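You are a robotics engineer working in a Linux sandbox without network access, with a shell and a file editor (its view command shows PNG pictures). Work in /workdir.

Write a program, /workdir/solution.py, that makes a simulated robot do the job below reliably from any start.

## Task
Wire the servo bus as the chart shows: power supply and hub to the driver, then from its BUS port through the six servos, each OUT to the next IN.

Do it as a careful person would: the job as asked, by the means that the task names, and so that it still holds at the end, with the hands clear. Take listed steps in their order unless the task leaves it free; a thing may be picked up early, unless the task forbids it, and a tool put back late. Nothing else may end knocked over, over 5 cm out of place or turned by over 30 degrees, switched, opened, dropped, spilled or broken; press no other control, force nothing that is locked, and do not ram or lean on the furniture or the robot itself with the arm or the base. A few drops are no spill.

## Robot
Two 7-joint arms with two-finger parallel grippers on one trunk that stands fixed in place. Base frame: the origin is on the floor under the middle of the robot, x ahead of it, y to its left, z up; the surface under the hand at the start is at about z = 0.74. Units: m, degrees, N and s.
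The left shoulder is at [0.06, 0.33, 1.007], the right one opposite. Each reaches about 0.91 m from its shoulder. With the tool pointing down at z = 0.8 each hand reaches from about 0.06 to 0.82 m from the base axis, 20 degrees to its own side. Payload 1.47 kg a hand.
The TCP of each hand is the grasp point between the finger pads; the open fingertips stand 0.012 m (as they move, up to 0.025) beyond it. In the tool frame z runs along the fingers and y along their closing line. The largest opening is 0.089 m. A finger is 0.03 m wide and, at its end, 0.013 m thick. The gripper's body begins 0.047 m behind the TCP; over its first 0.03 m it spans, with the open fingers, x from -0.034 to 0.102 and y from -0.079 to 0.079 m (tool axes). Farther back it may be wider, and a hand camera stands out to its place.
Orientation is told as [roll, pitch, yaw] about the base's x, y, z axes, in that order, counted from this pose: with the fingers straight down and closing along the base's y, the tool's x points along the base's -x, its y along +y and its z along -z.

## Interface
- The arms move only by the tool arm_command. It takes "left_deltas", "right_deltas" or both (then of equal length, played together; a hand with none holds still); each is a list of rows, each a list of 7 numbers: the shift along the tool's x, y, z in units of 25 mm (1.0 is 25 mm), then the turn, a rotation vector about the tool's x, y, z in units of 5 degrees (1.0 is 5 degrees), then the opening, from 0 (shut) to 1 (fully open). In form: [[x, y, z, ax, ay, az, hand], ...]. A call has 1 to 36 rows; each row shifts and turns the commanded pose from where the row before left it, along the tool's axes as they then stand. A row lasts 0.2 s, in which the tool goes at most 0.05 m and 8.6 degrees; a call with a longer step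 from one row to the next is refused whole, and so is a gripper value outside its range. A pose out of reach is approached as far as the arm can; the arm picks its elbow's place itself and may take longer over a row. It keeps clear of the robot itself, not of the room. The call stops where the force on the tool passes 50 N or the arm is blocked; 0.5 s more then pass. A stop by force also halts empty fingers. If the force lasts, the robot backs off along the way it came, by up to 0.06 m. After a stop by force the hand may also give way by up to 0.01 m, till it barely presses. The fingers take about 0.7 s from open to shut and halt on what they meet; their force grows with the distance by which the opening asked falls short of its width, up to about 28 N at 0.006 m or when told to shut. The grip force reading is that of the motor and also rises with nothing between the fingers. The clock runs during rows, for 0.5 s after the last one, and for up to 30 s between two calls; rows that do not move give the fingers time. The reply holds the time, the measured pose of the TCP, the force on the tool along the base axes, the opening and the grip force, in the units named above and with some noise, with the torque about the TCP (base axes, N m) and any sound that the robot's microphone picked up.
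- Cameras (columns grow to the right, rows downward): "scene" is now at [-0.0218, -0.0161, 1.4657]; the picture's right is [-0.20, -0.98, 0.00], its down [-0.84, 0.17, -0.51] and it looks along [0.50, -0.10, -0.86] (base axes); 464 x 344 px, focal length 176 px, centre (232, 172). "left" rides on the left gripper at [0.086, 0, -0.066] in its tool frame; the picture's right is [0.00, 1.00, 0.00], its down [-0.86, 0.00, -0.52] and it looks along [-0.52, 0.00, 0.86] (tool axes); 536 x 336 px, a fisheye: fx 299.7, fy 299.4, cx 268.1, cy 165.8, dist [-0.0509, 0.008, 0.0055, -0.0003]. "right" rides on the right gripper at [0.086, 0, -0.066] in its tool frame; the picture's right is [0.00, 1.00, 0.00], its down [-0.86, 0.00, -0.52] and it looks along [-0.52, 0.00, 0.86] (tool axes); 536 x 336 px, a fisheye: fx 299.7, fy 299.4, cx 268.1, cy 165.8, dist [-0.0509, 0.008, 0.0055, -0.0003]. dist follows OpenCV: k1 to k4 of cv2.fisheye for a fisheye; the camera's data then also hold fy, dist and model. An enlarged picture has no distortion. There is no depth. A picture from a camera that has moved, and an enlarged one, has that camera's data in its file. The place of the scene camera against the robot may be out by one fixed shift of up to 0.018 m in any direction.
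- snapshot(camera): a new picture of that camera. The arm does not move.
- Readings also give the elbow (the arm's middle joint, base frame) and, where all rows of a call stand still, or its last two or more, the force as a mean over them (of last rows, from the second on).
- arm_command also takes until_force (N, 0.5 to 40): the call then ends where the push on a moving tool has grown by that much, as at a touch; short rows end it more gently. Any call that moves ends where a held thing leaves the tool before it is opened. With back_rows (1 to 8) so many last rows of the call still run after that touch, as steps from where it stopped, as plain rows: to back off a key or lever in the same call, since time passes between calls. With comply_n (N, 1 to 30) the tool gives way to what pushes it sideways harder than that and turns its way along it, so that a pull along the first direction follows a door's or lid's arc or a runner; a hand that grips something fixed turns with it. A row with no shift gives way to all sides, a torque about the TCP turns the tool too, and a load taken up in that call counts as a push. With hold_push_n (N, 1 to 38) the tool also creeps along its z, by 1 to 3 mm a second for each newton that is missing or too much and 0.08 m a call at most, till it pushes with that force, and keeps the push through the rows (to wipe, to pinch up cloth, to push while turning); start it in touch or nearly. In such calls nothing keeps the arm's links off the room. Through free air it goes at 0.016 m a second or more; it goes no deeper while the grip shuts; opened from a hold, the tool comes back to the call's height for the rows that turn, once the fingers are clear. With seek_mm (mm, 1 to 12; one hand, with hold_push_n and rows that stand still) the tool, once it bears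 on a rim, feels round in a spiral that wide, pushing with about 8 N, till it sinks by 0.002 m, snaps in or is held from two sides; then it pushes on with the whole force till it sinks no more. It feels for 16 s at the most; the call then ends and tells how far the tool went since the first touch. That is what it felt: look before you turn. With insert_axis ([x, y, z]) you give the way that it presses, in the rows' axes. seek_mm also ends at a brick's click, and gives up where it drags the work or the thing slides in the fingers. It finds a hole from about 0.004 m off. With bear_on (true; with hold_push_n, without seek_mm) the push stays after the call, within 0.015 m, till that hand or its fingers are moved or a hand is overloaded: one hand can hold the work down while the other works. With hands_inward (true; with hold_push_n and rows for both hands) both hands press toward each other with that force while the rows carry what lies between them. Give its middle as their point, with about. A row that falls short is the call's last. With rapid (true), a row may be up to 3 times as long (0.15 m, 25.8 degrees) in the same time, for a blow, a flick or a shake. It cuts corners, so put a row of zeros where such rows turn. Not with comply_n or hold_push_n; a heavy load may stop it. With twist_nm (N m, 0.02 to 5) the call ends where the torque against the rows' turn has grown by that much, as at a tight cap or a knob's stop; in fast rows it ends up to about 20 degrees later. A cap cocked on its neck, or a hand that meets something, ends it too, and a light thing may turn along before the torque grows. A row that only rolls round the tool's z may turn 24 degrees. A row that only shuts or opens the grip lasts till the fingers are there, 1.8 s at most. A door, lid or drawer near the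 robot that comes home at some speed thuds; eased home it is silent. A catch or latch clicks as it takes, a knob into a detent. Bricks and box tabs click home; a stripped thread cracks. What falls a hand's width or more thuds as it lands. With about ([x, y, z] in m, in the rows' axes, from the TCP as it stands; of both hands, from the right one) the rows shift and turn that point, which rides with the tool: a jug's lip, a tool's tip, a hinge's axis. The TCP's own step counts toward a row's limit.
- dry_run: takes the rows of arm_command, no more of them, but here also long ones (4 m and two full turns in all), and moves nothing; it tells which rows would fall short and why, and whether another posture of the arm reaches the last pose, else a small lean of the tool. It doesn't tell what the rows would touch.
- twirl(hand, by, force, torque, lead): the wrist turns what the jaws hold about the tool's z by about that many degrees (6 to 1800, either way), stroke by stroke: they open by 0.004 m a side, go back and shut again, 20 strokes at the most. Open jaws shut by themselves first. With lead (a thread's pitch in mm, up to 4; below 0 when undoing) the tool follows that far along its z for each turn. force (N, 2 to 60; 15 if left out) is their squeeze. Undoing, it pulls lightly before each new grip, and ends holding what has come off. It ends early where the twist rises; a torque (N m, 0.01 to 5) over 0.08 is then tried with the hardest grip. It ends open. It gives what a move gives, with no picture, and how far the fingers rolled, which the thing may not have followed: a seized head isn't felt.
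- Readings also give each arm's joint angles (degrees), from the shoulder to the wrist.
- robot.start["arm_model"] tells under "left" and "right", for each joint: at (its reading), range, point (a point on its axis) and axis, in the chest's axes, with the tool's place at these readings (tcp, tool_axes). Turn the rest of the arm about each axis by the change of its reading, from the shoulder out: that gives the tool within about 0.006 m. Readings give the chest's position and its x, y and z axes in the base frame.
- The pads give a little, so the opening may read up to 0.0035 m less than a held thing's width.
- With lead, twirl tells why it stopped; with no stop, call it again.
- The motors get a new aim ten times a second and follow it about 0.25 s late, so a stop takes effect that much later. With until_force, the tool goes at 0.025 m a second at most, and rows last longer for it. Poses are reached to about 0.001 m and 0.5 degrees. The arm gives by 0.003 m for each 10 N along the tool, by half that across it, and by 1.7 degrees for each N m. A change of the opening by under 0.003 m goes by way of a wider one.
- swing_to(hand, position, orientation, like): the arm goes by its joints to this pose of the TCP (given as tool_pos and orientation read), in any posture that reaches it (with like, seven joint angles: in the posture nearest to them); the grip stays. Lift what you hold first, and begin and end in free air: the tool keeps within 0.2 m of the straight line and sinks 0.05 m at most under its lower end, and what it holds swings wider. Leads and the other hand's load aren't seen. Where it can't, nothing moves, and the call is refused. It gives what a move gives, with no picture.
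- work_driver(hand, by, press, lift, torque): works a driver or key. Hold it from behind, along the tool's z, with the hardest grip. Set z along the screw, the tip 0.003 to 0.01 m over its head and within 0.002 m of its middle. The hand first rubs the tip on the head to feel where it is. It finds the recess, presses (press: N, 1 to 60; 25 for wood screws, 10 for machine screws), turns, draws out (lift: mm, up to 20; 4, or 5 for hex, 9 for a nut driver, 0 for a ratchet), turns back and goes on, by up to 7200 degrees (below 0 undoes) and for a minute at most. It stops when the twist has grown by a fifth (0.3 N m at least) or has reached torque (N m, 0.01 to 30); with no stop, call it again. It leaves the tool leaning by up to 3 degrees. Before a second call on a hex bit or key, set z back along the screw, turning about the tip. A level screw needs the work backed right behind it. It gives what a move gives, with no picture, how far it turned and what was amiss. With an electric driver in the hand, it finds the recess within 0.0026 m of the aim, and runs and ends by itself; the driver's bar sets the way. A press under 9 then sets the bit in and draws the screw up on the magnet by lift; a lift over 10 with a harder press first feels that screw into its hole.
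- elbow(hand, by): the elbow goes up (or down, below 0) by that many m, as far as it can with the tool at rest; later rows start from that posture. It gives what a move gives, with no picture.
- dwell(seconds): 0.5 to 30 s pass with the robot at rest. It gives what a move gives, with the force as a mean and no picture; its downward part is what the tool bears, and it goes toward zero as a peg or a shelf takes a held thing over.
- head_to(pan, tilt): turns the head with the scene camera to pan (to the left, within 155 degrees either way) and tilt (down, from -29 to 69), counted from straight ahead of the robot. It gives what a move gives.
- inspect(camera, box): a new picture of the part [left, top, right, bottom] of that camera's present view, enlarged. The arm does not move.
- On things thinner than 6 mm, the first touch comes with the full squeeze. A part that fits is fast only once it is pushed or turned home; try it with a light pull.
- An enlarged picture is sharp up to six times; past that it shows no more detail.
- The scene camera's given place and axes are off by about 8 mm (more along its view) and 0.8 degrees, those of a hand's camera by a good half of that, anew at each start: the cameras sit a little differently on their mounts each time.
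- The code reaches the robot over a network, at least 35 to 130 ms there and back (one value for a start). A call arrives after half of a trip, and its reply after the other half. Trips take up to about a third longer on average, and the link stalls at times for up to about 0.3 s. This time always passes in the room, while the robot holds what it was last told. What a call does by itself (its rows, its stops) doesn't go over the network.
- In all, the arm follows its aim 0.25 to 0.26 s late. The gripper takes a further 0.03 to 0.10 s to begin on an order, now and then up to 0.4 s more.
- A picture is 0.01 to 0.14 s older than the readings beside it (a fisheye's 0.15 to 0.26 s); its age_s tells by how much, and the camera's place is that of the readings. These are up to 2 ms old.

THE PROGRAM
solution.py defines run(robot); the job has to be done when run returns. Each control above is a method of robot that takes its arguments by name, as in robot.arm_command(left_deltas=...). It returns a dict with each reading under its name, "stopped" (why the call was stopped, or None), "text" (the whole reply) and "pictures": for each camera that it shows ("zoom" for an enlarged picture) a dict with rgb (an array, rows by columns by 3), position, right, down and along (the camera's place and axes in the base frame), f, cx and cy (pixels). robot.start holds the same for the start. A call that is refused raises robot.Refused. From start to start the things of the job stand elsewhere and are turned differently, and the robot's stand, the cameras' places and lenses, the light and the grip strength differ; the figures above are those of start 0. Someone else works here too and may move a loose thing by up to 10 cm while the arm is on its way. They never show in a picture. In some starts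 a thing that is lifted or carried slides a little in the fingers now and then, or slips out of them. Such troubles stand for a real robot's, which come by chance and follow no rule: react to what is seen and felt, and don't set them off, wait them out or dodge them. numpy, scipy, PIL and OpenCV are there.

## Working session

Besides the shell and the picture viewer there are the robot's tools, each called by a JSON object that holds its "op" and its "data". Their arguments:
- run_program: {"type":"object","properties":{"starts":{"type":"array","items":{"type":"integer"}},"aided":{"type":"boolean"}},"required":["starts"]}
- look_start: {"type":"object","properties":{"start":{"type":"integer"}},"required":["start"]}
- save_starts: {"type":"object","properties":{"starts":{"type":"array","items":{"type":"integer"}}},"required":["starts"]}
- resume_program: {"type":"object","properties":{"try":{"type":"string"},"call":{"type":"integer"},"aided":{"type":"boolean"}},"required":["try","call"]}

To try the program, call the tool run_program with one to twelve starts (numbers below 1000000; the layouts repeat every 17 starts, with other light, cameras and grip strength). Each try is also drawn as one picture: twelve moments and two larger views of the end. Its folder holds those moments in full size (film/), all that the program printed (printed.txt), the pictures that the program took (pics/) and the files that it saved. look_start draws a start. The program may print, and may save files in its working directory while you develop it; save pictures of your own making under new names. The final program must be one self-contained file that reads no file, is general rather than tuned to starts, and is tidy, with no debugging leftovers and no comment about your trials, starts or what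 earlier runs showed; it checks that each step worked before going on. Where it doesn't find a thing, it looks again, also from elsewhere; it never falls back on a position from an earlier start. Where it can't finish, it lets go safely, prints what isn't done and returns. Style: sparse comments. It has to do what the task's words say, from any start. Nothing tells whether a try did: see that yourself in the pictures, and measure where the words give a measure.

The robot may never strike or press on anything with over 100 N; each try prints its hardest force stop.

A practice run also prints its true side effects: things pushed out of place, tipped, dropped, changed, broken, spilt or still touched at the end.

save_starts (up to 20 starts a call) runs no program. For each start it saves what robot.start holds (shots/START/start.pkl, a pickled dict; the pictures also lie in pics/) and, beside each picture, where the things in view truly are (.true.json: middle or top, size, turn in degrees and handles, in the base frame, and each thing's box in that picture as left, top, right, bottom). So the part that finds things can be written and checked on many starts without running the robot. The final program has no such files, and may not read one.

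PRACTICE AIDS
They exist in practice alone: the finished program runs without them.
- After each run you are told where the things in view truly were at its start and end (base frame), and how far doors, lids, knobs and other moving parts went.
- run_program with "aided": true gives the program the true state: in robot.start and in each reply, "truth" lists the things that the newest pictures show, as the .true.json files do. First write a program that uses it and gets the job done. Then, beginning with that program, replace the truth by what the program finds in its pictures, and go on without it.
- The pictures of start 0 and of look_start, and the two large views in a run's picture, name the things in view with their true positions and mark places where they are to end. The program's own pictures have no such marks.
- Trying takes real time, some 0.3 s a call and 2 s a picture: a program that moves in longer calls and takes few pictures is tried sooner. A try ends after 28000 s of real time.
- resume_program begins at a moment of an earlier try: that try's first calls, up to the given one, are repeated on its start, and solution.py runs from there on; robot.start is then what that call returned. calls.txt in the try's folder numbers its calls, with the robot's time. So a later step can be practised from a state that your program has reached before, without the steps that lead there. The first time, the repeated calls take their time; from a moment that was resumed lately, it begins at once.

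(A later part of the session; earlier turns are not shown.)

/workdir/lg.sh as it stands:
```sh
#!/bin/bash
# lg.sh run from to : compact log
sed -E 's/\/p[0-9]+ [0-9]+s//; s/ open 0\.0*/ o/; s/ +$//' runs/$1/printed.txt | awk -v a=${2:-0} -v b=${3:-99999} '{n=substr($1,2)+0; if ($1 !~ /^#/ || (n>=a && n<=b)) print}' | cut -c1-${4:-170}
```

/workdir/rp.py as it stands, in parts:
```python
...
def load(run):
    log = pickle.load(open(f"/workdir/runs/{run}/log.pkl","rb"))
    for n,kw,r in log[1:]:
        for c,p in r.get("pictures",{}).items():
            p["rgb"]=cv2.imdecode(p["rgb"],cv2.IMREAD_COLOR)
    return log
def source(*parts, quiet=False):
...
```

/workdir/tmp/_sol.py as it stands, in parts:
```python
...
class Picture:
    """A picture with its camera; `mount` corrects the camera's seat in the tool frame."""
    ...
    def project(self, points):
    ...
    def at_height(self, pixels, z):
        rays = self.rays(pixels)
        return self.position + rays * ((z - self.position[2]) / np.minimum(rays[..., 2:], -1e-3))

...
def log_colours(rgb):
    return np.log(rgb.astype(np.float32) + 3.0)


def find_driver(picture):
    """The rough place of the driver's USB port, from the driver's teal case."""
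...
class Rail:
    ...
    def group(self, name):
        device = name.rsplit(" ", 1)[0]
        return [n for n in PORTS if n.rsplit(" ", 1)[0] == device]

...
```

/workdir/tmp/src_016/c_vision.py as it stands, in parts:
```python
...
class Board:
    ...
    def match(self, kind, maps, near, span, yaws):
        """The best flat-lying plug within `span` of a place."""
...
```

```bash
cd /workdir && cat > t25.py <<'E'
import pickle, json, os, numpy as np, cv2
from rp import *
S=source("a_base","b_rail",quiet=True)
for n in sorted(map(int,os.listdir("shots"))):
    st=pickle.load(open(f"shots/{n}/start.pkl","rb")); tr=json.load(open(f"shots/{n}/pics/000_scene.true.json"))
    if n==0: print(json.dumps(tr)[:1500])
    things=tr if isinstance(tr,list) else tr.get("things",tr)
    d=[t for t in things if "driver" in t["name"]]
    pic=S.Picture(st["pictures"]["scene"]); g=S.find_driver(pic)
    print(n, n%17, None if g is None else np.round(g,3), [(t["name"], t.get("middle"), t.get("size")) for t in d][:1], np.round(pic.position,3))
E
python3 t25.py; ./lg.sh 016_start25 0 20
```

```text
{"time_s": 0.0, "things": [{"name": "power lead", "centre": [0.383, 0.282, 0.743], "corners": [[0.442, 0.238, 0.746], [0.456, 0.284, 0.746], [0.344, 0.317, 0.742], [0.33, 0.279, 0.742]], "top_z": 0.746, "box": [138, 173, 157, 200]}, {"name": "power plug", "centre": [0.474, 0.279, 0.746], "size": [0.013, 0.013, 0.04], "yaw": -107.0, "tilt": 90, "foot_top_z": [0.74, 0.753]}, {"name": "power plug", "centre": [0.46, 0.233, 0.746], "size": [0.013, 0.013, 0.04], "yaw": -107.0, "tilt": 90, "foot_top_z": [0.74, 0.753]}, {"name": "usb lead", "centre": [0.406, 0.162, 0.743], "corners": [[0.355, 0.142, 0.742], [0.475, 0.137, 0.746], [0.476, 0.185, 0.746], [0.353, 0.178, 0.742]], "top_z": 0.746, "box":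 [168, 164, 181, 190]}, {"name": "usb plug", "centre": [0.494, 0.185, 0.746], "size": [0.016, 0.012, 0.039], "yaw": -91.0, "tilt": 90, "foot_top_z": [0.74, 0.752]}, {"name": "usb plug", "centre": [0.494, 0.137, 0.746], "size": [0.016, 0.012, 0.039], "yaw": -91.0, "tilt": 90, "foot_top_z": [0.74, 0.752]}, {"name": "servo lead", "centre": [0.368, 0.125, 0.744], "corners": [[0.337, 0.104, 0.743], [0.421, 0.106, 0.746], [0.416, 0.154, 0.746], [0.329, 0.137, 0.746]], "top_z": 0.746, "box": [175, 174, 189, 193]}, {"name": "servo plug", "centre": [0.434, 0.157, 0.746], "size": [0.013, 0.012, 0.037], "yaw": -83.0, "tilt": 90, "foot_top_z": [0.74, 0.752]}, {"name": "servo plug", "centre": [0.438, 0.108, 0.746], "size": [0.013, 0.012, 0.037], "yaw": -83.0, "tilt": 90, "foot_top_z": [0.74, 0.752]}, {"
0 0 [0.537 0.149 0.774] [] [-0.022 -0.016  1.466]
1 1 [0.729 0.082 0.774] [] [-0.006 -0.011  1.482]
2 2 [0.541 0.086 0.774] [] [-0.018 -0.008  1.468]
3 3 [0.567 0.031 0.774] [] [-0.021 -0.023  1.468]
4 4 [0.734 0.231 0.774] [] [-0.007  0.002  1.48 ]
5 5 [0.675 0.121 0.774] [] [-9.000e-03 -1.000e-03  1.478e+00]
6 6 [0.668 0.066 0.774] [] [-0.008 -0.01   1.479]
7 7 [0.585 0.088 0.774] [] [-0.017 -0.013  1.47 ]
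8 8 [0.523 0.138 0.774] [] [-0.019 -0.01   1.467]
9 9 [0.529 0.182 0.774] [] [-0.017  0.003  1.469]
10 10 [0.536 0.021 0.774] [] [-0.018 -0.014  1.469]
11 11 [0.743 0.122 0.774] [] [-0.005 -0.003  1.483]
12 12 [0.583 0.088 0.774] [] [-0.02  -0.019  1.468]
13 13 [0.575 0.146 0.774] [] [-0.014 -0.005  1.472]
14 14 [0.724 0.09  0.774] [] [-0.007 -0.014  1.482]
15 15 [0.587 0.079 0.774] [] [-1.500e-02 -1.000e-03  1.471e+00]
16 16 [0.745 0.13  0.774] [] [-0.007 -0.012  1.481]
25 8 [0.579 0.15  0.774] [] [-0.019 -0.01   1.467]
41 7 [0.567 0.086 0.774] [] [-0.017 -0.013  1.47 ]
42 8 [0.521 0.147 0.774] [] [-0.02  -0.01   1.467]
43 9 [0.52  0.183 0.774] [] [-0.019 -0.002  1.467]
44 10 [0.532 0.041 0.774] [] [-0.018 -0.014  1.468]
45 11 [0.722 0.132 0.774] [] [-0.005  0.     1.483]
46 12 [0.569 0.102 0.774] [] [-0.025 -0.023  1.464]
47 13 [0.601 0.151 0.774] [] [-0.012  0.003  1.474]
48 14 [0.73  0.091 0.774] [] [-0.006 -0.012  1.483]
49 15 [0.564 0.085 0.774] [] [-0.016 -0.01   1.47 ]
50 16 [0.758 0.153 0.774] [] [-0.006 -0.009  1.481]
51 0 [0.528 0.152 0.774] [] [-0.02  -0.011  1.467]
52 1 [0.735 0.095 0.774] [] [-0.011 -0.02   1.477]
53 2 [0.523 0.093 0.774] [] [-0.025 -0.017  1.463]
54 3 [0.554 0.035 0.774] [] [-0.019 -0.019  1.469]
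55 4 [0.729 0.259 0.774] [] [-0.006  0.009  1.482]
56 5 [0.658 0.138 0.774] [] [-9.000e-03 -1.000e-03  1.477e+00]
57 6 [0.691 0.081 0.774] [] [-0.008 -0.008  1.479]
59 8 [0.524 0.137 0.774] [] [-0.018 -0.006  1.468]
76 8 [0.541 0.146 0.774] [] [-0.019 -0.011  1.467]
#1 left at [0.3602 0.4018 1.099] [-0.1 0.1 9.8] off [0.2 1.8 -0.7] F [0.27 -0.09 -0.13] o886
#1 right at [0.3592 -0.4007 1.101] [0 -0.1 -9.7] off [-0.8 -0.7 0.5] F [-0.4 -0.46 0.05] o886
#4 left at [0.4695 0.1498 0.8385] [0.1 -19.9 0.2] off [0.1 -0.2 -2.3] F [0.24 -0.63 0.03] o886
#5 rim driver DC [-25.42 -17.31 -10.3] 0.115
#5 rim driver USB [-25.42 -15.86 -10.41] 0.3756
#5 rim driver BUS [-25.42 -18.86 -10.67] 0.2972
#7 left at [0.4853 0.1054 0.8002] [-0.2 -34.9 25] off [0.1 -1 0.6] F [0.17 -0.16 -0.23] o886
#8 rim driver DC [-25.05 3.46 -13.96] 0.09782
#8 rim driver USB [-25.05 3.519 -13.88] 0.3377
#8 rim driver BUS [-25.05 1.893 -13.87] 0.2632
#10 left at [0.4837 0.1853 0.8082] [0.1 -30.1 -20] off [-0.5 0.9 -0.3] F [-0.23 0.15 -0.11] o886
#11 rim driver DC [12.79 -10.72 -31.24] 0.186
#11 rim driver USB [12.79 -9.038 -29.94] 0.1403
#11 rim driver BUS [12.79 -10.27 -29.76] 0.3434
#13 left at [0.5217 0.1652 0.8625] [-0.1 -3.2 -15.1] off [0.5 -0.3 1.3] F [-0.05 -0.07 0.26] o886
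#14 rim driver DC [-2.353e-15 3.437 27.64] 0.1321
#14 rim driver USB [-2.353e-15 6.437 27.35] 0.4584
#14 rim driver BUS [-2.353e-15 3.437 27.22] 0.3989
#16 left at [0.5169 0.1134 0.8554] [0 -7.9 29.9] off [0.4 -0.7 0.4] F [0.17 -0.11 0.22] o886
#17 rim driver DC [15.6 19.52 13.27] 0.126
#17 rim driver USB [15.6 20.53 12.97] 0.4149
#17 rim driver BUS [15.6 21.4 12.7] 0.4054
#19 left at [0.5157 0.145 0.8068] [-1.2 -21.2 0.6] off [2.3 -5 13.8] F [-4.35 -3.86 25.75] o902
#20 left at [0.3646 0.3968 1.096] [1.4 1.1 9.8] off [4.6 -3.2 -3.9] F [-0.48 0.37 0.8] o888
Stopped: the driver was not found.
Not wired: supply OUT to driver DC.
Not wired: hub USB to driver USB.
Not wired: driver BUS to servo 1 IN.
Not wired: servo 1 OUT to servo 2 IN.
Not wired: servo 2 OUT to servo 3 IN.
Not wired: servo 3 OUT to servo 4 IN.
Not wired: servo 4 OUT to servo 5 IN.
Not wired: servo 5 OUT to servo 6 IN.
```

```bash
cd /workdir && cat > t26.py <<'E'
import pickle, json, os, numpy as np, cv2, sys
from rp import *
S=source("a_base","b_rail",quiet=True)
ims=[]
for n in map(int,sys.argv[1:]):
    st=pickle.load(open(f"shots/{n}/start.pkl","rb"))
    pic=S.Picture(st["pictures"]["scene"]); g=S.find_driver(pic)
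    r, gg, b = np.moveaxis(S.log_colours(cv2.GaussianBlur(pic.rgb, (0, 0), 0.6)), -1, 0)
    teal = (gg - r > 0.25) & (b - gg < 0.25) & (b - gg > -0.3) & (gg > 3.8)
    u,v=pic.project(g).astype(int)
    crop=pic.rgb[v-45:v+25,u-50:u+50,::-1].copy(); m=crop.copy(); m[teal[v-45:v+25,u-50:u+50]]=(0,0,255)
    ims.append(cv2.resize(np.hstack([crop,m]),None,fx=5,fy=5,interpolation=cv2.INTER_NEAREST))
cv2.imwrite("tmp/m.jpg",np.vstack(ims))
E
python3 t26.py 25 42 47; python3 - <<'E'
import json
tr=json.load(open("/workdir/shots/25/pics/000_scene.true.json"))
print([t["name"] for t in tr["things"]])
print(tr.keys())
E
```

```text
['power lead', 'power plug', 'power plug', 'usb lead', 'usb plug', 'usb plug', 'servo lead', 'servo plug', 'servo plug', 'servo lead', 'servo plug', 'servo plug', 'servo lead', 'servo plug', 'servo plug', 'servo lead']
dict_keys(['time_s', 'things'])
```

View /workdir/tmp/m.jpg

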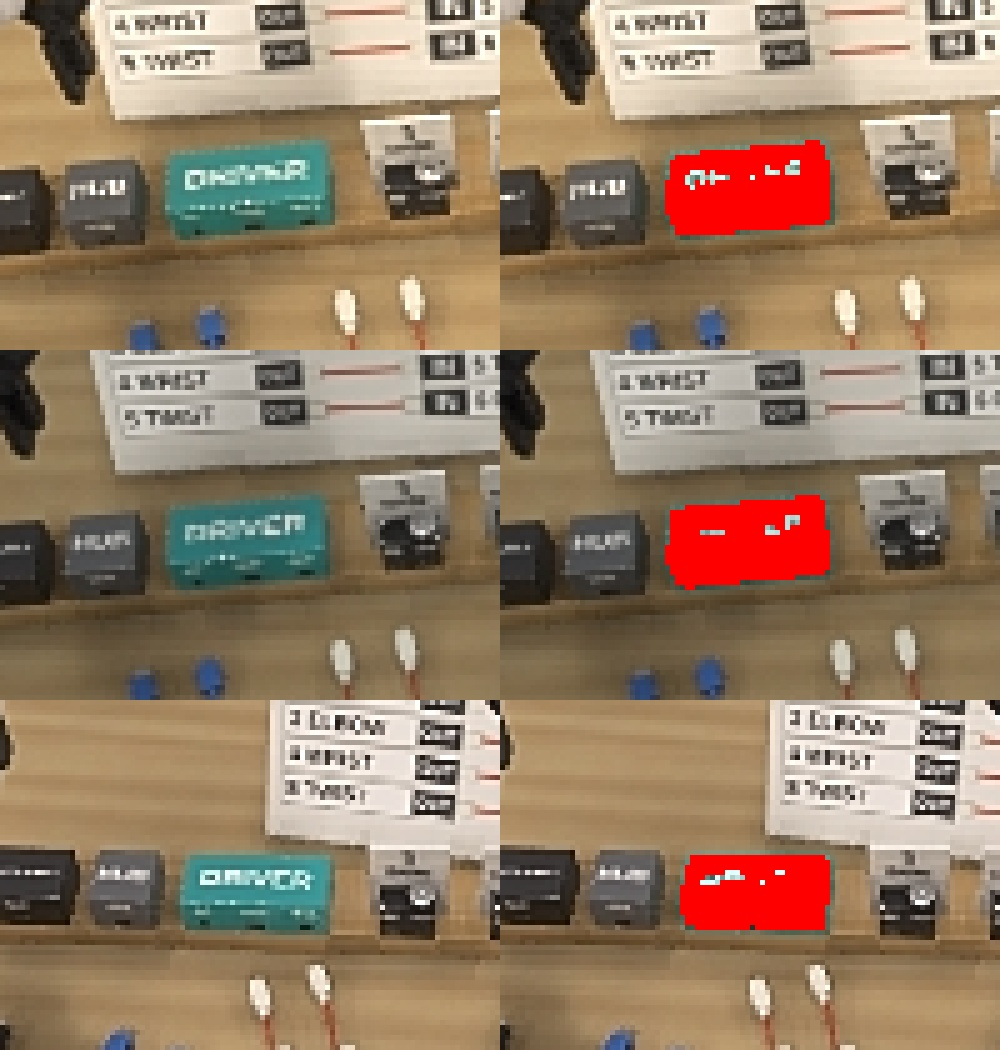

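```bash
cd /workdir && cat > t27.py <<'E'
import pickle, json, os, numpy as np, cv2, sys
from rp import *
S=source("a_base","b_rail",quiet=True)
for n in sorted(map(int,os.listdir("shots"))):
    st=pickle.load(open(f"shots/{n}/start.pkl","rb")); out=[]
    for cam in ("scene","left","right"):
        tr=json.load(open(f"shots/{n}/pics/000_{cam}.true.json"))
        pic=S.Picture(st["pictures"][cam]); e=[]
        for t in tr["things"]:
            if "box" in t and "corners" in t:
                b=np.array(t["box"],float); uv=pic.project(np.array(t["corners"])); 
                if b[0]<=1 or b[1]<=1 or b[2]>=pic.rgb.shape[1]-2 or b[3]>=pic.rgb.shape[0]-2: continue
                c=(uv.min(0)+uv.max(0))/2
                e.append(pic.at_height((b[:2]+b[2:])/2,0.743)-pic.at_height(c,0.743))
        out.append(np.round(np.median(e,0)[:2]*1000) if e else None)
    print(n,n%17,out, st["pictures"]["scene"]["f"])
E
python3 t27.py
```

```text
0 0 [array([10.,  6.]), array([2., 4.]), array([-13.,   5.])] 176.0
1 1 [array([4., 4.]), array([-1., -1.]), array([-2., -3.])] 193.2
2 2 [array([12., -2.]), array([-6.,  5.]), array([-10.,   5.])] 220.6
3 3 [array([-2., -7.]), array([-4., -3.]), array([-5., -2.])] 197.7
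4 4 [array([10., -2.]), array([ 2., -1.]), array([-8.,  6.])] 196.9
5 5 [array([ -2., -17.]), array([3., 4.]), array([-1., -4.])] 200.1
6 6 [array([  1., -17.]), array([2., 2.]), array([-6., -3.])] 179.6
7 7 [array([4., 1.]), array([-9., -6.]), array([-2.,  9.])] 221.1
8 8 [array([-3.,  2.]), array([ 1., -2.]), None] 177.1
9 9 [array([ 1., -5.]), array([ 0., -2.]), array([-4.,  0.])] 232.6
10 10 [array([  8., -20.]), array([-3., -0.]), array([-4.,  6.])] 172.9
11 11 [array([ 11., -12.]), array([-5.,  1.]), array([2., 3.])] 235.1
12 12 [array([8., 0.]), array([4., 2.]), array([-5.,  5.])] 229.9
13 13 [array([-4.,  6.]), array([-5., -4.]), array([-1.,  0.])] 178.8
14 14 [array([2., 5.]), array([2., 4.]), array([-5., -3.])] 216.7
15 15 [array([11., -9.]), array([-2.,  6.]), array([-3.,  3.])] 215.1
16 16 [array([18., -4.]), array([-0., -7.]), array([-7., -4.])] 190.8
25 8 [array([43.,  9.]), array([ 1., 12.]), array([-4., -4.])] 234.5
41 7 [array([-7., -2.]), array([-4.,  4.]), array([-1.,  3.])] 216.1
42 8 [array([-8.,  8.]), array([-1., -1.]), array([-10.,  -2.])] 224.9
43 9 [array([-4., -4.]), array([-1.,  4.]), array([-4., -3.])] 186.1
44 10 [array([6., 2.]), array([-4.,  3.]), array([-9.,  1.])] 182.2
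45 11 [array([-6., -3.]), array([-10.,  -1.]), array([ 3., 10.])] 185.9
46 12 [array([-6., 15.]), array([-1.,  3.]), array([ 4., -2.])] 197.8
47 13 [array([19., 10.]), array([-4.,  4.]), array([-8.,  5.])] 226.3
48 14 [array([6., 4.]), array([1., 7.]), array([-8.,  7.])] 232.0
49 15 [array([-10.,  -0.]), array([-1.,  3.]), array([-0., -1.])] 178.4
50 16 [array([21., 18.]), array([-4.,  5.]), array([-1., -4.])] 186.9
51 0 [array([-3., 10.]), array([4., 1.]), array([-4.,  7.])] 204.8
52 1 [array([6., 4.]), array([-10.,  -2.]), array([-1.,  5.])] 230.0
53 2 [array([-2.,  3.]), array([3., 3.]), array([-1., -4.])] 203.7
54 3 [array([-21.,  -3.]), array([-4.,  1.]), array([-12.,   5.])] 200.4
55 4 [array([ 0., 24.]), array([ 7., -1.]), array([3., 1.])] 200.4
56 5 [array([-10.,  -2.]), array([6., 6.]), array([-5.,  2.])] 206.9
57 6 [array([11., -7.]), array([-8., -3.]), array([-11.,   0.])] 220.9
59 8 [array([-2., -2.]), array([-2.,  4.]), array([-5., -2.])] 231.2
76 8 [array([7., 5.]), array([-5., -1.]), array([-6.,  2.])] 190.9
```

```bash
cd /workdir && ./lg.sh 016_start36 0 99999 200 | grep -v pair | tail -75 | cut -c1-210
```

```text
#452 right at [0.506 -0.225 0.7982] [-0.1 0.9 0.3] off [-10 0.3 -0.2] F [-1.3 0.3 0.2] o128 stopped in row 12 (right hand): the force on the tool changed by as much as was asked; the commanded pose no
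#452 pushed [8.951 0.3237 -0.7112] of 7
#453 right grip 16.8 -> 16.7 0.1 F [-0.03 -0.12 -0.23]
#454 right at [0.5035 -0.2253 0.7991] [0.2 0.3 0.3] off [0.3 -0.2 0.5] F [-0.2 -0.8 0.3] o167
#455 right at [0.5028 -0.2253 0.8507] [0.2 0.3 0.3] off [-0.5 -0.1 0.4] F [0.04 -0.29 -0.07] o175
#457 right at [0.3716 -0.2545 1.009] [-0.2 15.7 -0.1] off [-2.4 0.8 0.8] F [-0.16 -0.16 0.38] o887
#458 === plug [481.6 -328.4 746.3] -36 -> servo 4 IN trapped False tries 0
#460 right at [0.4753 -0.3249 0.8405] [0.1 0.1 -36.3] off [-0.6 -0.6 0.2] F [0.34 0.08 -0.44] o259
#461 close [483 -328.6 746.3] -36 0.9484 fit [0.2301 -0.3723 -0.8468] [-0.03582 0.2855 -1.098] 0.9301 covered 0 beside 0.4377
#462 right at [0.4781 -0.325 0.8327] [0.1 0.1 -37.3] off [0.5 -0.3 0.4] F [1 0.4 -0.6] o223
#463 right at [0.4773 -0.3244 0.7687] [0.1 0.1 -37.2] off [-0.3 0.3 0.4] F [-0.06 -0.25 0.41] o223
#464 right grip 0 -> 13.4 27.9 F [0.03 0.1 -0.15]
#465 right at [0.4818 -0.3078 0.8175] [-0.1 1.1 -21.5] off [-0.4 0.4 -0.3] F [0.3 -0.1 -0.2] o134
#465 === INJECT drop 0.42
#466 right grip 30 -> 29.9 0.1 F [0.06 -0.18 0.07]
#468 right grip 0 -> 0 22.4 F [0 -0.11 -0.02]
#468 FAIL insert
#469 right grip 4 -> 4.2 0 F [0.1 -0.17 0.01]
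#470 right at [0.4819 -0.3076 0.8505] [-0.1 1.1 -21.5] off [-0.2 0.4 0.2] F [-0.12 0.1 0.27] o42
#472 right at [0.374 -0.2543 1.007] [0.1 15.7 -0.1] off [-0 1 -1.3] F [-0.75 0.16 0.39] o884
#473 === plug [502.6 -274.4 746.3] -6 -> servo 4 IN trapped False tries 0
#475 right at [0.4947 -0.2735 0.8409] [-0.2 -0.1 -6.2] off [-0.9 0.1 0.6] F [0.38 -0.2 -0.44] o262
#476 close [504.8 -275 746.3] -6 0.9421 fit [0.468 0.1798 -1.194] [1.556 0.7526 -0.6761] 0.9291 covered 0 beside 0.6986
#477 right at [0.4981 -0.274 0.8326] [-0.2 -0.1 -6.7] off [-0.2 -0 0.3] F [0.7 0.2 -0.5] o231
#478 right at [0.4982 -0.2747 0.7686] [-0.2 -0.1 -6.7] off [-0.1 -0.7 0.3] F [-0.19 -0.38 0.06] o231
#479 right grip 0 -> 13 27.5 F [0.23 -0.01 0.2]
#480 right at [0.4829 -0.2745 0.7688] [-0.2 -0.1 -6.7] off [0.2 -0.3 0.4] F [0.13 0.05 0.25] o13
#481 right at [0.4884 -0.286 0.8183] [0.1 1.5 -0.1] off [-0.5 -0.4 0] F [-1.1 -0.1 -0.4] o13
#482 right at [0.4886 -0.286 0.7987] [0.1 1.4 -0.2] off [-0.3 -0.4 0.5] F [-0.12 0.45 0.01] o13
#483 hold [-6.95 -1.665e-14 23.62] -> [-7.786 -0.05741 23.21] tilt -0.2374 1.715 0.8051 covered 0
#483 rim [-0 0.3011 0.4234] 0.8468
#484 right at [0.4939 -0.285 0.7985] [-0.2 -0.3 0.2] off [0.5 0 0.7] F [0.3 0.7 -0.6] o13
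#485 heard: snap
#485 right at [0.5064 -0.2851 0.797] [-0.1 0.2 0.2] off [-9.5 -0.1 -1] F [-0.3 -1 -0.4] o13 stopped in row 12 (right hand): the force on the tool changed by as much as was asked; the commanded pose no
#485 pushed [8.925 0.1237 -1.192] of 7
#486 right grip 17 -> 17.2 0 F [0.01 -0.02 0.03]
#487 right at [0.5043 -0.2845 0.7999] [-0.2 -0.3 0.2] off [0.5 0.6 1.6] F [0.8 0 0.7] o172
#488 right at [0.5042 -0.2854 0.8511] [-0.2 -0.3 0.2] off [0.2 -0.5 0.8] F [-0.12 0.3 0.1] o172
#490 right at [0.3736 -0.3135 1.008] [0.1 15.9 -0.1] off [-0.4 0.6 0.1] F [-0.25 -0.15 0.02] o89
#491 === plug [365.6 -227.2 746.3] 68 -> servo 4 OUT trapped False tries 1
#492 dry right hand would fall short: row 11 (row 11: joint 7 at its end (1 is at the shoulder); short by 0.01 m and 1.0 degrees; another posture of the arm re
#493 dry right hand would fall short: row 9, 10, 11 (row 9: joint 7 at its end (1 is at the shoulder); short by 0.034 m and 1.0 degrees; another posture of the
#494 right at [0.3587 -0.401 1.1] [0.1 -0.2 -10] off [-1.3 -1 0] F [-0.21 -0.43 0.43] o89
#495 === tow [365.6 -227.2 746.3] 68 at [355.4 -253.3 746.3] 58 by [-22 -45]
#496 left at [0.3513 -0.2602 0.8159] [0.1 0.3 58.1] off [-0.4 -0.9 0.6] F [-0.2 -0.6 0.8] o162
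#497 left at [0.3518 -0.2594 0.7652] [0.1 0.3 58.1] off [0.1 -0.1 1.9] F [0.2 0.24 0.57] o162 stopped in row 16 (left hand): the force on the tool changed by as much as was asked; the commanded pose n
#498 left grip 0 -> 2.7 27 F [-0.12 0.09 0.14]
#499 left at [0.3302 -0.304 0.7682] [0.1 0.3 58.1] off [0.5 0.3 -0.1] F [0.35 -0.08 0.11] o27
#500 left grip 14 -> 13.7 0.2 F [-0.14 0 0.05]
#501 left at [0.33 -0.3038 0.8264] [0.2 -0.1 58.1] off [0.2 0.4 -23.9] F [-0.3 0.8 0.3] o137
#502 left at [0.33 -0.3037 0.826] [0.3 -0.2 58.1] off [0 0.1 -24.3] F [0 -0.2 0.2] o137
#503 left at [0.33 -0.3037 0.8261] [0.2 -0.2 58.1] off [0 0 -24.2] F [1.2 -0.1 -0.2] o137
#504 left at [0.33 -0.3037 0.8261] [0.2 -0.2 58.1] off [0 0 -24.2] F [0 -1.1 -0.5] o137
#505 left at [0.33 -0.3037 0.8261] [0.2 -0.2 58.1] off [-30 -703.7 -273.9] F [1.1 -0.3 0.5] o137
#506 dry right hand would fall short: row 1, 2, 3 (row 1: the arm would meet the other arm; short by 0.036 m and 6.0 degrees; no clear posture reaches the last
#507 right at [0.3589 -0.4008 1.1] [0.1 -0.1 -9.9] off [-1.1 -0.8 -0.1] F [-0.01 0 -0.22] o89
#508 rewound right 1 [39 -42.5 -33.2 123.5 -21.8 93.7 -158.3]
#509 dry right hand would fall short: row 1, 2, 3 (row 1: the arm would meet the other arm; short by 0.036 m and 6.0 degrees; no clear posture reaches the last
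#510 right at [0.3603 -0.3993 1.1] [-0.1 -0.1 -9.9] off [0.3 0.7 -0.4] F [-0.14 0.03 -0.04] o89
#510 REFUSED swing_to it found no way there; nothing moved
#511 dry right hand would fall short: row 1, 2, 3 (row 1: the arm would meet the other arm; short by 0.036 m and 6.0 degrees; no clear posture reaches the last
#512 right at [0.3598 -0.3999 1.1] [-0.1 -0.1 -9.9] off [-0.2 0.1 0.1] F [-0.09 -0.26 0] o89
#513 dry left hand would fall short: row 1, 2, 3, 4, 5, 6, 7 (row 1: the arm would meet the other arm; short by 0.014 m and 0.0 degrees; another posture of the
#514 left at [0.33 -0.3037 0.8261] [0.2 -0.2 58.1] off [-30 -703.7 -273.9] F [-0.4 -0.2 0.7] o888
#514 REFUSED swing_to it found no way there; nothing moved
#515 dry left hand would fall short: row 1, 2, 3, 4, 5, 6, 7 (row 1: the arm would meet the other arm; short by 0.014 m and 0.0 degrees; another posture of the
#516 left at [0.33 -0.3037 0.8261] [0.2 -0.2 58.1] off [-30 -703.7 -273.9] F [0.5 0.5 -0.5] o888
#517 rewound left -1 [-78.7 -49 38.8 122.5 28.6 98.4 123.7]
#518 dry left hand would fall short: row 9, 10, 11, 12, 13 (row 9: joint 7 at its end (1 is at the shoulder); short by 0.006 m and 0.0 degrees; another posture
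Stopped: no hand gets a view of the leads.
#519 left at [0.3599 0.3995 1.1] [-0.1 0 -10] off [-0.1 -0.5 -0.1] F [-0.16 -0.02 0.11] o888
#520 right at [0.3598 -0.4 1.1] [-0.1 -0.1 -9.9] off [-0.2 0 0.1] F [0.12 -0.15 -0.14] o89
Not wired: servo 4 OUT to servo 5 IN.
Not wired: servo 5 OUT to servo 6 IN.
```

```bash
cd /workdir && cat > t28.py <<'E'
import glob, pickle, numpy as np, cv2, re
from rp import *
S=source("a_base","b_rail",quiet=True)
for run in sorted(glob.glob("runs/01[456]_*")):
    run=run[5:]
    log=pickle.load(open(f"/workdir/runs/{run}/log.pkl","rb"))
    o=[l for l in open(f"runs/{run}/printed.txt") if " rail " in l]
    if not o: continue
    org=np.array(re.search(r"rail \[(.*?)\]",o[-1]).group(1).split(),float)/1000
    out=[]
    for n,kw,r in log[1:]:
        if n=="snapshot" and kw["camera"] in("scene","left"):
            p=r["pictures"][kw["camera"]]; p=dict(p,rgb=cv2.imdecode(p["rgb"],cv2.IMREAD_COLOR))
            g=S.find_driver(S.Picture(p)); out.append(None if g is None else np.round((g-org)[:2]*1000))
            if kw["camera"]=="left": break
    print(run,out)
E
python3 t28.py
```

```text
014_start10 [array([ 14., -14.]), array([-8., 10.])]
014_start11 [array([21., -6.]), array([-4., 12.])]
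014_start12 [array([9., 3.]), None]
014_start13 [array([ 1., 11.]), array([1., 7.])]
014_start14 [array([1., 5.]), None]
014_start15 [array([16., -5.]), None]
014_start16 [array([22., -4.]), array([-0.,  1.])]
014_start2 [array([18.,  1.]), None]
014_start3 [array([-6., -4.]), array([-1.,  3.])]
014_start7 [array([11.,  4.]), array([-1., -6.])]
014_start8 [array([-1.,  3.]), array([8., 4.])]
014_start9 [array([ 6., -3.]), array([ 2., -0.])]
015_start17 [array([10., 18.]), None]
015_start18 [array([1., 1.]), array([-11.,   8.])]
015_start19 [array([17., -2.]), None]
015_start20 [array([-8., -8.]), array([-3., 10.])]
015_start21 [array([17.,  4.]), array([-11.,   8.])]
015_start22 [array([17., 14.]), None]
015_start23 [array([-5.,  7.]), array([-12.,   2.])]
015_start27 [array([12., 18.]), array([-4., 12.])]
015_start29 [array([19.,  5.]), array([-8.,  7.])]
015_start31 [array([ 9., -4.]), None]
015_start32 [array([15.,  9.]), array([-5.,  3.])]
015_start33 [array([13., -1.]), None]
016_start24 [array([ 9., -9.]), None]
016_start26 [array([-18.,  -3.]), None]
016_start28 [array([ 7., -5.]), array([-11.,   3.])]
016_start30 [array([30., 11.]), array([27., 12.]), array([19., 12.]), None]
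016_start34 [array([15., -8.]), array([7., 0.])]
016_start35 [array([10.,  7.]), array([-2.,  7.])]
016_start36 [array([10., -5.]), None]
016_start37 [array([3., 1.]), None]
016_start38 [array([ 8., 12.]), array([-11.,  11.])]
016_start39 [array([3., 8.]), array([-7., 11.])]
016_start40 [array([10.,  2.]), None]
```

```bash
cd /workdir && cat > t29.py <<'E'
import glob, pickle, numpy as np, cv2, re, sys
from rp import *
S=source("a_base","b_rail",quiet=True)
ims=[]
for run in sys.argv[1:]:
    log=pickle.load(open(f"/workdir/runs/{run}/log.pkl","rb"))
    for n,kw,r in log[1:]:
        if n=="snapshot" and kw["camera"]=="left":
            p=r["pictures"]["left"]; rgb=cv2.imdecode(p["rgb"],cv2.IMREAD_COLOR)
            r, gg, b = np.moveaxis(S.log_colours(cv2.GaussianBlur(rgb, (0, 0), 0.6)), -1, 0)
            teal = (gg - r > 0.25) & (b - gg < 0.25) & (b - gg > -0.3) & (gg > 3.8)
            im=rgb[...,::-1].copy(); im[teal]=(0,0,255); ims.append(im); break
cv2.imwrite("tmp/m.jpg",np.vstack([np.hstack(ims[i:i+2]) for i in range(0,len(ims),2)]))
E
python3 t29.py 014_start12 014_start14 016_start36 016_start39
```

```text
(no output)
```

View /workdir/tmp/m.jpg

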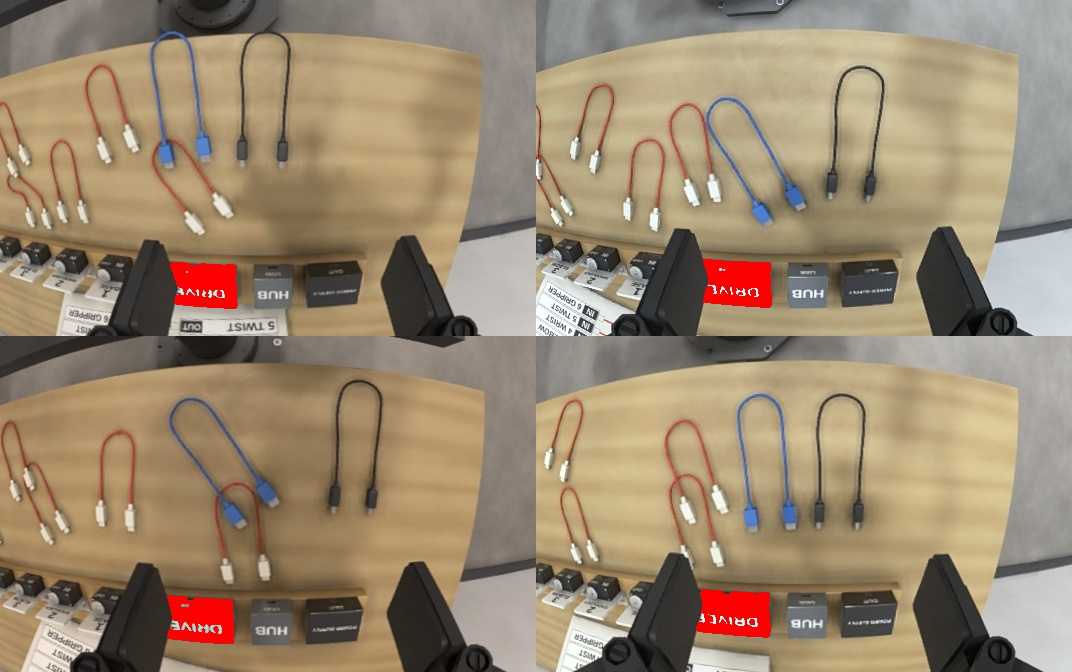

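```bash
cd /workdir && cat > t30.py <<'E'
import glob, pickle, numpy as np, re
log=pickle.load(open("/workdir/runs/016_start36/log.pkl","rb"))
for i in (501,505):
    print(i, log[i][0], len(log[i][1].get("left_deltas",[])), log[i][2]["text"][:900]); print()
for run in sorted(glob.glob("runs/01[456]_*")):
    far={"left":0,"right":0}; bad=[]
    for l in open(run+"/printed.txt"):
        m=re.match(r"#(\d+)/\S+ \S+ (left|right) at \[(\S+) (\S+) (\S+)\] .* off \[(\S+) (\S+) (\S+)\]",l)
        if m:
            h=m.group(2); y=float(m.group(4))*(1 if h=="left" else -1); far[h]=min(far[h],y)
            off=np.array([float(m.group(k)) for k in (6,7,8)])
            if np.linalg.norm(off)>8 and "stopped" not in l: bad.append((int(m.group(1)),h[0],int(np.linalg.norm(off)),float(m.group(5))))
    print(run[5:],far,bad[:8])
E
python3 t30.py
```

```text
501 arm_command 19 time: 1057.1
left_tool_pos: [0.33, -0.3038, 0.8264]
left_orientation: [0.2, -0.1, 58.1]
left_ft_force: [-0.3, 0.8, 0.3]
left_ft_torque: [-0.03, -0.01, -0.01]
left_opening: 0.0137
left_grasp_force: 0.0
left_joint angles: [60.9, 54.8, 11.2, 58.5, -9.9, 67.8, -50.7]
left_elbow: [0.1813, 0.0893, 1.133]
left hand out of reach, approached as far as the arm can: row 13 (row 13: the arm would meet the other arm; short by 0.005 m and 0.0 degrees)
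right_tool_pos: [0.3589, -0.4008, 1.0999]
right_orientation: [0.1, -0.1, -9.9]
right_ft_force: [-1.1, 0.7, -0.5]
right_ft_torque: [0.03, -0.01, 0.0]
right_opening: 0.089
right_grasp_force: 0.0
right_joint angles: [63.4, -56.8, -41.4, 121.7, -34.8, 104.1, -142.2]
right_elbow: [-0.0097, -0.548, 1.1975]
left joints allow a turn about the tool's z of: [0.0, 0.0]
chest position: [-0.0, -0.0, 1.0067]
chest axes: [[1.0, 0.0, 0.0], [0.0, 1.0, 0.0], [0.0, 0.0, 1.

505 arm_command 22 time: 1060.1
left_tool_pos: [0.33, -0.3037, 0.8261]
left_orientation: [0.2, -0.2, 58.1]
left_ft_force: [1.1, -0.3, 0.5]
left_ft_torque: [0.04, -0.01, 0.01]
left_opening: 0.0137
left_grasp_force: 0.0
left_joint angles: [60.9, 54.8, 11.2, 58.5, -9.9, 67.8, -50.7]
left_elbow: [0.1813, 0.0893, 1.133]
left hand out of reach, approached as far as the arm can: row 1 (row 1: the arm would meet the other arm; short by 0.014 m and 0.0 degrees)
right_tool_pos: [0.3589, -0.4008, 1.0999]
right_orientation: [0.1, -0.1, -9.9]
right_ft_force: [0.4, 0.5, 0.1]
right_ft_torque: [0.0, 0.01, 0.0]
right_opening: 0.089
right_grasp_force: 0.0
right_joint angles: [63.4, -56.8, -41.4, 121.7, -34.8, 104.1, -142.2]
right_elbow: [-0.0097, -0.548, 1.1975]
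left joints allow a turn about the tool's z of: [0.0, 0.0]
chest position: [-0.0, -0.0, 1.0067]
chest axes: [[1.0, 0.0, 0.0], [0.0, 1.0, 0.0], [0.0, 0.0, 1.0]]
head

014_start10 {'left': -0.0114, 'right': -0.0283} []
014_start11 {'left': -0.0652, 'right': 0} []
014_start12 {'left': -0.0143, 'right': 0} []
014_start13 {'left': -0.0753, 'right': -0.051} []
014_start14 {'left': -0.0405, 'right': -0.0428} [(269, 'l', 28, 0.7956), (322, 'r', 16, 0.7982)]
014_start15 {'left': -0.0369, 'right': 0} []
014_start16 {'left': -0.0285, 'right': -0.0017} []
014_start2 {'left': -0.0347, 'right': -0.0453} []
014_start3 {'left': -0.0741, 'right': -0.0426} []
014_start7 {'left': -0.035, 'right': 0} []
014_start8 {'left': -0.0401, 'right': 0} []
014_start9 {'left': -0.0375, 'right': -0.1122} []
015_start17 {'left': 0, 'right': -0.0011} []
015_start18 {'left': -0.0351, 'right': 0} []
015_start19 {'left': -0.0354, 'right': -0.0455} []
015_start20 {'left': -0.0872, 'right': 0} []
015_start21 {'left': -0.0736, 'right': -0.1631} []
015_start22 {'left': -0.0766, 'right': 0} []
015_start23 {'left': -0.0355, 'right': -0.013} []
015_start27 {'left': -0.1054, 'right': 0} []
015_start29 {'left': -0.0345, 'right': 0} []
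015_start31 {'left': -0.0503, 'right': -0.0087} []
015_start32 {'left': -0.0348, 'right': 0} [(216, 'l', 42, 0.8102), (217, 'l', 9, 0.8137), (218, 'l', 40, 0.8088), (219, 'l', 23, 0.8112)]
015_start33 {'left': -0.0549, 'right': 0} []
016_start24 {'left': -0.1111, 'right': 0} []
016_start25 {'left': 0, 'right': 0} [(19, 'l', 14, 0.8068), (24, 'l', 9, 0.8315), (38, 'l', 16, 0.807), (43, 'l', 10, 0.8323), (57, 'l', 14, 0.804), (62, 'l', 8, 0.8331), (76, 'l', 13, 0.8063), (77, 'l', 10, 1.097)]
016_start26 {'left': -0.037, 'right': -0.2051} []
016_start28 {'left': -0.0647, 'right': 0} []
016_start30 {'left': -0.076, 'right': -0.0512} [(124, 'l', 93, 1.055)]
016_start34 {'left': -0.2401, 'right': -0.0503} [(307, 'r', 13, 0.7977)]
016_start35 {'left': -0.034, 'right': -0.0857} [(350, 'r', 12, 0.8381)]
016_start36 {'left': -0.3205, 'right': 0} [(430, 'r', 55, 0.8251), (431, 'r', 16, 0.8304), (432, 'r', 58, 0.827), (434, 'r', 58, 0.8281), (435, 'r', 29, 0.8393), (436, 'r', 71, 0.8355), (501, 'l', 23, 0.8264), (502, 'l', 24, 0.826)]
016_start37 {'left': -0.1595, 'right': -0.1326} []
016_start38 {'left': -0.0482, 'right': -0.0555} []
016_start39 {'left': -0.0481, 'right': -0.0952} []
016_start40 {'left': -0.0496, 'right': -0.0852} []
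```

```bash
cd /workdir && cat > t31.py <<'E'
import pickle,sys,re
for a in sys.argv[1:]:
    run,ns=a.split(":")
    log=[e for e in pickle.load(open(f"/workdir/runs/{run}/log.pkl","rb")) if "refused" not in e[2]]
    for i in map(int,ns.split(",")):
        t=log[i][2]["text"].split("\n")
        print(run,i,log[i][0],[l[:230] for l in t if "reach" in l or "short" in l], [l for l in t if "joint angles" in l and l.split("_")[0]+"_deltas" in log[i][1]])
E
python3 t31.py 014_start14:269,322 015_start32:216,217,218,219 016_start30:124 016_start34:307 016_start35:350 016_start36:430,431,432,434,435,436; ./lg.sh 016_start36 423 440 | grep -v pair;  ./lg.sh 015_start32 209 224 | grep -v pair
```

```text
014_start14 269 arm_command ['left hand out of reach, approached as far as the arm can: row 3 (row 3: joint 7 at its end (1 is at the shoulder); short by 0.004 m and 0.0 degrees)'] ['left_joint angles: [52.8, 88.9, -95.2, 57.1, 91.7, 96.8, 175.2]']
014_start14 322 arm_command [] ['right_joint angles: [176.0, -85.5, -91.9, 54.0, -87.6, 88.4, -129.8]']
015_start32 216 arm_command ['left hand out of reach, approached as far as the arm can: row 3 (row 3: joint 7 at its end (1 is at the shoulder); short by 0.004 m and 1.0 degrees)'] ['left_joint angles: [-51.1, 99.1, 101.2, 134.9, -87.9, 104.7, -175.3]']
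015_start32 217 arm_command ['left hand out of reach, approached as far as the arm can: row 2 (row 2: joint 7 at its end (1 is at the shoulder); short by 0.003 m and 1.0 degrees)'] ['left_joint angles: [-51.3, 100.1, 102.1, 135.5, -88.2, 105.8, -175.2]']
015_start32 218 arm_command ['left hand out of reach, approached as far as the arm can: row 2 (row 2: joint 7 at its end (1 is at the shoulder); short by 0.003 m and 1.0 degrees)'] ['left_joint angles: [-51.8, 99.3, 101.0, 135.4, -88.0, 104.7, -175.6]']
015_start32 219 arm_command ['left hand out of reach, approached as far as the arm can: row 2 (row 2: joint 7 at its end (1 is at the shoulder); short by 0.007 m and 2.0 degrees)'] ['left_joint angles: [-52.0, 99.1, 101.4, 135.6, -87.6, 104.8, -175.6]']
016_start30 124 arm_command ['left hand out of reach, approached as far as the arm can: row 3 (row 3: joint 1, 3, 7 at its end (1 is at the shoulder); short by 0.018 m and 2.0 degrees)'] ['left_joint angles: [174.5, 22.2, -174.8, 123.0, 1.9, 86.9, -175.7]']
016_start34 307 arm_command ['right hand out of reach, approached as far as the arm can: row 8 (row 8: joint 6 at its end (1 is at the shoulder); short by 0.003 m and 0.0 degrees)'] ['right_joint angles: [46.0, 79.6, -50.8, 24.9, -129.5, -85.1, 27.2]']
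016_start35 350 arm_command ['right hand out of reach, approached as far as the arm can: row 9 (row 9: joint 1 at its end (1 is at the shoulder); short by 0.004 m and 0.0 degrees)'] ['right_joint angles: [175.4, -82.6, -90.1, 56.0, -89.4, 89.8, -128.6]']
016_start36 430 arm_command ['right hand out of reach, approached as far as the arm can: row 3 (row 3: joint 2, 7 at its end (1 is at the shoulder); short by 0.006 m and 0.0 degrees)'] ['right_joint angles: [-78.2, 118.0, 105.7, 153.8, -89.9, 116.1, -175.6]']
016_start36 431 arm_command ['right hand out of reach, approached as far as the arm can: row 2 (row 2: joint 2, 7 at its end (1 is at the shoulder); short by 0.005 m and 2.0 degrees)'] ['right_joint angles: [-78.1, 118.1, 106.7, 154.1, -89.2, 115.7, -175.3]']
016_start36 432 arm_command ['right hand out of reach, approached as far as the arm can: row 2 (row 2: joint 2, 7 at its end (1 is at the shoulder); short by 0.006 m and 0.0 degrees)'] ['right_joint angles: [-78.8, 118.3, 105.8, 154.5, -89.9, 115.4, -175.7]']
016_start36 434 arm_command ['right hand out of reach, approached as far as the arm can: row 3 (row 3: joint 2, 7 at its end (1 is at the shoulder); short by 0.006 m and 1.0 degrees)'] ['right_joint angles: [-77.1, 117.6, 105.6, 153.3, -90.4, 113.7, -175.6]']
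016_start36 435 arm_command ['right hand out of reach, approached as far as the arm can: row 5 (row 5: joint 2, 7 at its end (1 is at the shoulder); short by 0.006 m and 1.0 degrees)'] ['right_joint angles: [-77.5, 117.3, 108.2, 153.6, -87.7, 114.6, -175.5]']
016_start36 436 arm_command ['right hand out of reach, approached as far as the arm can: row 2 (row 2: joint 2, 7 at its end (1 is at the shoulder); short by 0.006 m and 0.0 degrees)'] ['right_joint angles: [-78.3, 117.5, 107.3, 154.0, -88.3, 114.5, -175.8]']
#424 right at [0.3737 -0.2549 1.009] [-0.1 16 0] off [-0.3 0.4 0.5] F [0.3 0.39 -0.36] o888
#425 === plug [365.6 -227.4 746.3] 66 -> servo 3 OUT trapped False tries 0
#427 right at [0.3628 -0.2333 0.8394] [-0.2 -0.2 65.9] off [0.1 0.5 -0.9] F [0.28 -0.23 -0.26] o258
#428 close [366.2 -225.2 746.3] 70 0.9142 fit [0.02483 -0.4147 -0.9211] [1.193 -5.519 -1.712] 0.9414 covered 0 beside 0.8956
#429 right at [0.362 -0.234 0.8347] [0.1 -5.8 67.6] off [-0.3 1.2 2.4] F [0.1 -0.4 -0.3] o226
#430 right at [0.3612 -0.2327 0.8251] [0.1 -5.8 67.2] off [-1.1 2.5 55] F [-0.8 0.8 0.5] o226
#430 LAND -0.012
#431 right at [0.3601 -0.2304 0.8304] [-0.1 -6.6 67.3] off [2.2 15.9 -4.7] F [0 -0.6 -0.1] o226
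#432 right at [0.3597 -0.2309 0.827] [-0.1 -6.6 67.2] off [1.8 15.4 56.9] F [0.7 0.2 -0.5] o226
#432 LAND 0.014
#433 right at [0.3672 -0.2214 0.8373] [0 -7.6 67.7] off [-0.3 0.8 0.3] F [0.6 -0.3 -0.2] o226
#434 right at [0.3665 -0.2208 0.8281] [0 -7.7 67.7] off [-1 1.4 58] F [0.7 0.3 0.5] o224
#434 LAND -0.022
#435 right at [0.3622 -0.2276 0.8393] [0 -7.7 67.7] off [8 28 1.2] F [0 -0.2 -0.7] o229
#436 right at [0.3613 -0.2282 0.8355] [0 -7.7 67.7] off [7.1 27.4 65.4] F [-0.1 -1.3 -0.6] o229
#436 FAIL take
#437 right at [0.3601 -0.3988 1.101] [-0.4 0.1 -10.3] off [0.1 1.2 0.6] F [-0.1 -0.41 0.48] o881
#438 rewound right 1 [38.1 -42.2 -32.6 123.7 -21.4 93.3 -158.8]
#440 right at [0.3732 -0.2553 1.008] [0.2 16.2 -0.1] off [-0.8 0 -0.6] F [0.19 0.29 -0.2] o881
Stopped: no hand gets a view of the leads.
Not wired: servo 4 OUT to servo 5 IN.
Not wired: servo 5 OUT to servo 6 IN.

#210 left at [0.4228 0.138 1.006] [0 15.7 0.1] off [-0.3 1.2 -0.5] F [-0.22 0.37 0.18] o889
#211 === plug [405.4 120.1 746.3] -78 -> driver USB trapped False tries 0
#213 left at [0.4036 0.1268 0.841] [0.3 -0.1 -78.1] off [-0.4 -0.2 0.7] F [0.41 0.95 0] o27
#214 close [406 120.3 746.3] -82 0.9226 fit [0.2395 -0.4779 -0.9441] [-0.07684 3.922 2.037] 0.8496 covered 0 beside 2.081
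#215 left at [0.4043 0.1271 0.821] [-0.3 0.1 -79.4] off [-0.8 0.3 5.7] F [-0.3 0.6 -0.2] o27
#216 left at [0.4051 0.1298 0.8102] [-0.7 0.4 -78.6] off [0 3 41.9] F [-0.2 -0.8 -0.2] o27
#216 LAND -0.012
#217 left at [0.404 0.1313 0.8137] [-0.3 0.2 -78.6] off [1 -7.3 -6.5] F [-0.4 0.6 0] o27
#218 left at [0.4045 0.1334 0.8088] [-0.7 0.4 -78.6] off [1.5 -5.2 40.5] F [-0.3 -0.2 -0.8] o27
#218 LAND 0.014
#219 left at [0.4036 0.1347 0.8112] [-0.7 0.4 -78.7] off [-3.9 21.7 -7.6] F [0.2 0.1 -0.3] o27
#220 left at [0.4082 0.1126 0.7693] [0.1 0.2 -79.7] off [0.7 -0.4 1] F [-0.37 0.05 -0.4] o27
#221 left at [0.4085 0.1261 0.7683] [0.1 0 -78.2] off [3.4 -0.7 -0.3] F [-0.14 -0.02 -0.04] o27
#222 shoved 0.3829 0.8198
#223 left grip 0 -> 15.9 20.8 F [0.05 -0.04 0.17]
```

```bash
cd /workdir && cat > t32.py <<'E'
import pickle,glob,numpy as np
rows=[]
for run in sorted(glob.glob("runs/01[456]_*")):
    log=[e for e in pickle.load(open(f"{run}/log.pkl","rb")) if "refused" not in e[2]]
    for i,(n,kw,r) in enumerate(log):
        if n!="inspect": continue
        h=kw["camera"]; st=r if h+"_tool_pos" in r else None
        if not st: continue
        s=1 if h=="left" else -1
        out=s*st[h+"_orientation"][2]
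        if out<-35: rows.append((out,run[5:],i,h,np.round(st[h+"_tool_pos"],2).tolist(),np.round(st[h+"_joint angles"]).astype(int).tolist()))
rows.sort()
last=None
for r in rows: print(*r)
E
python3 t32.py | cut -c1-130 | awk 'NR<=70'; python3 t32.py | wc -l
```

```text
0
```

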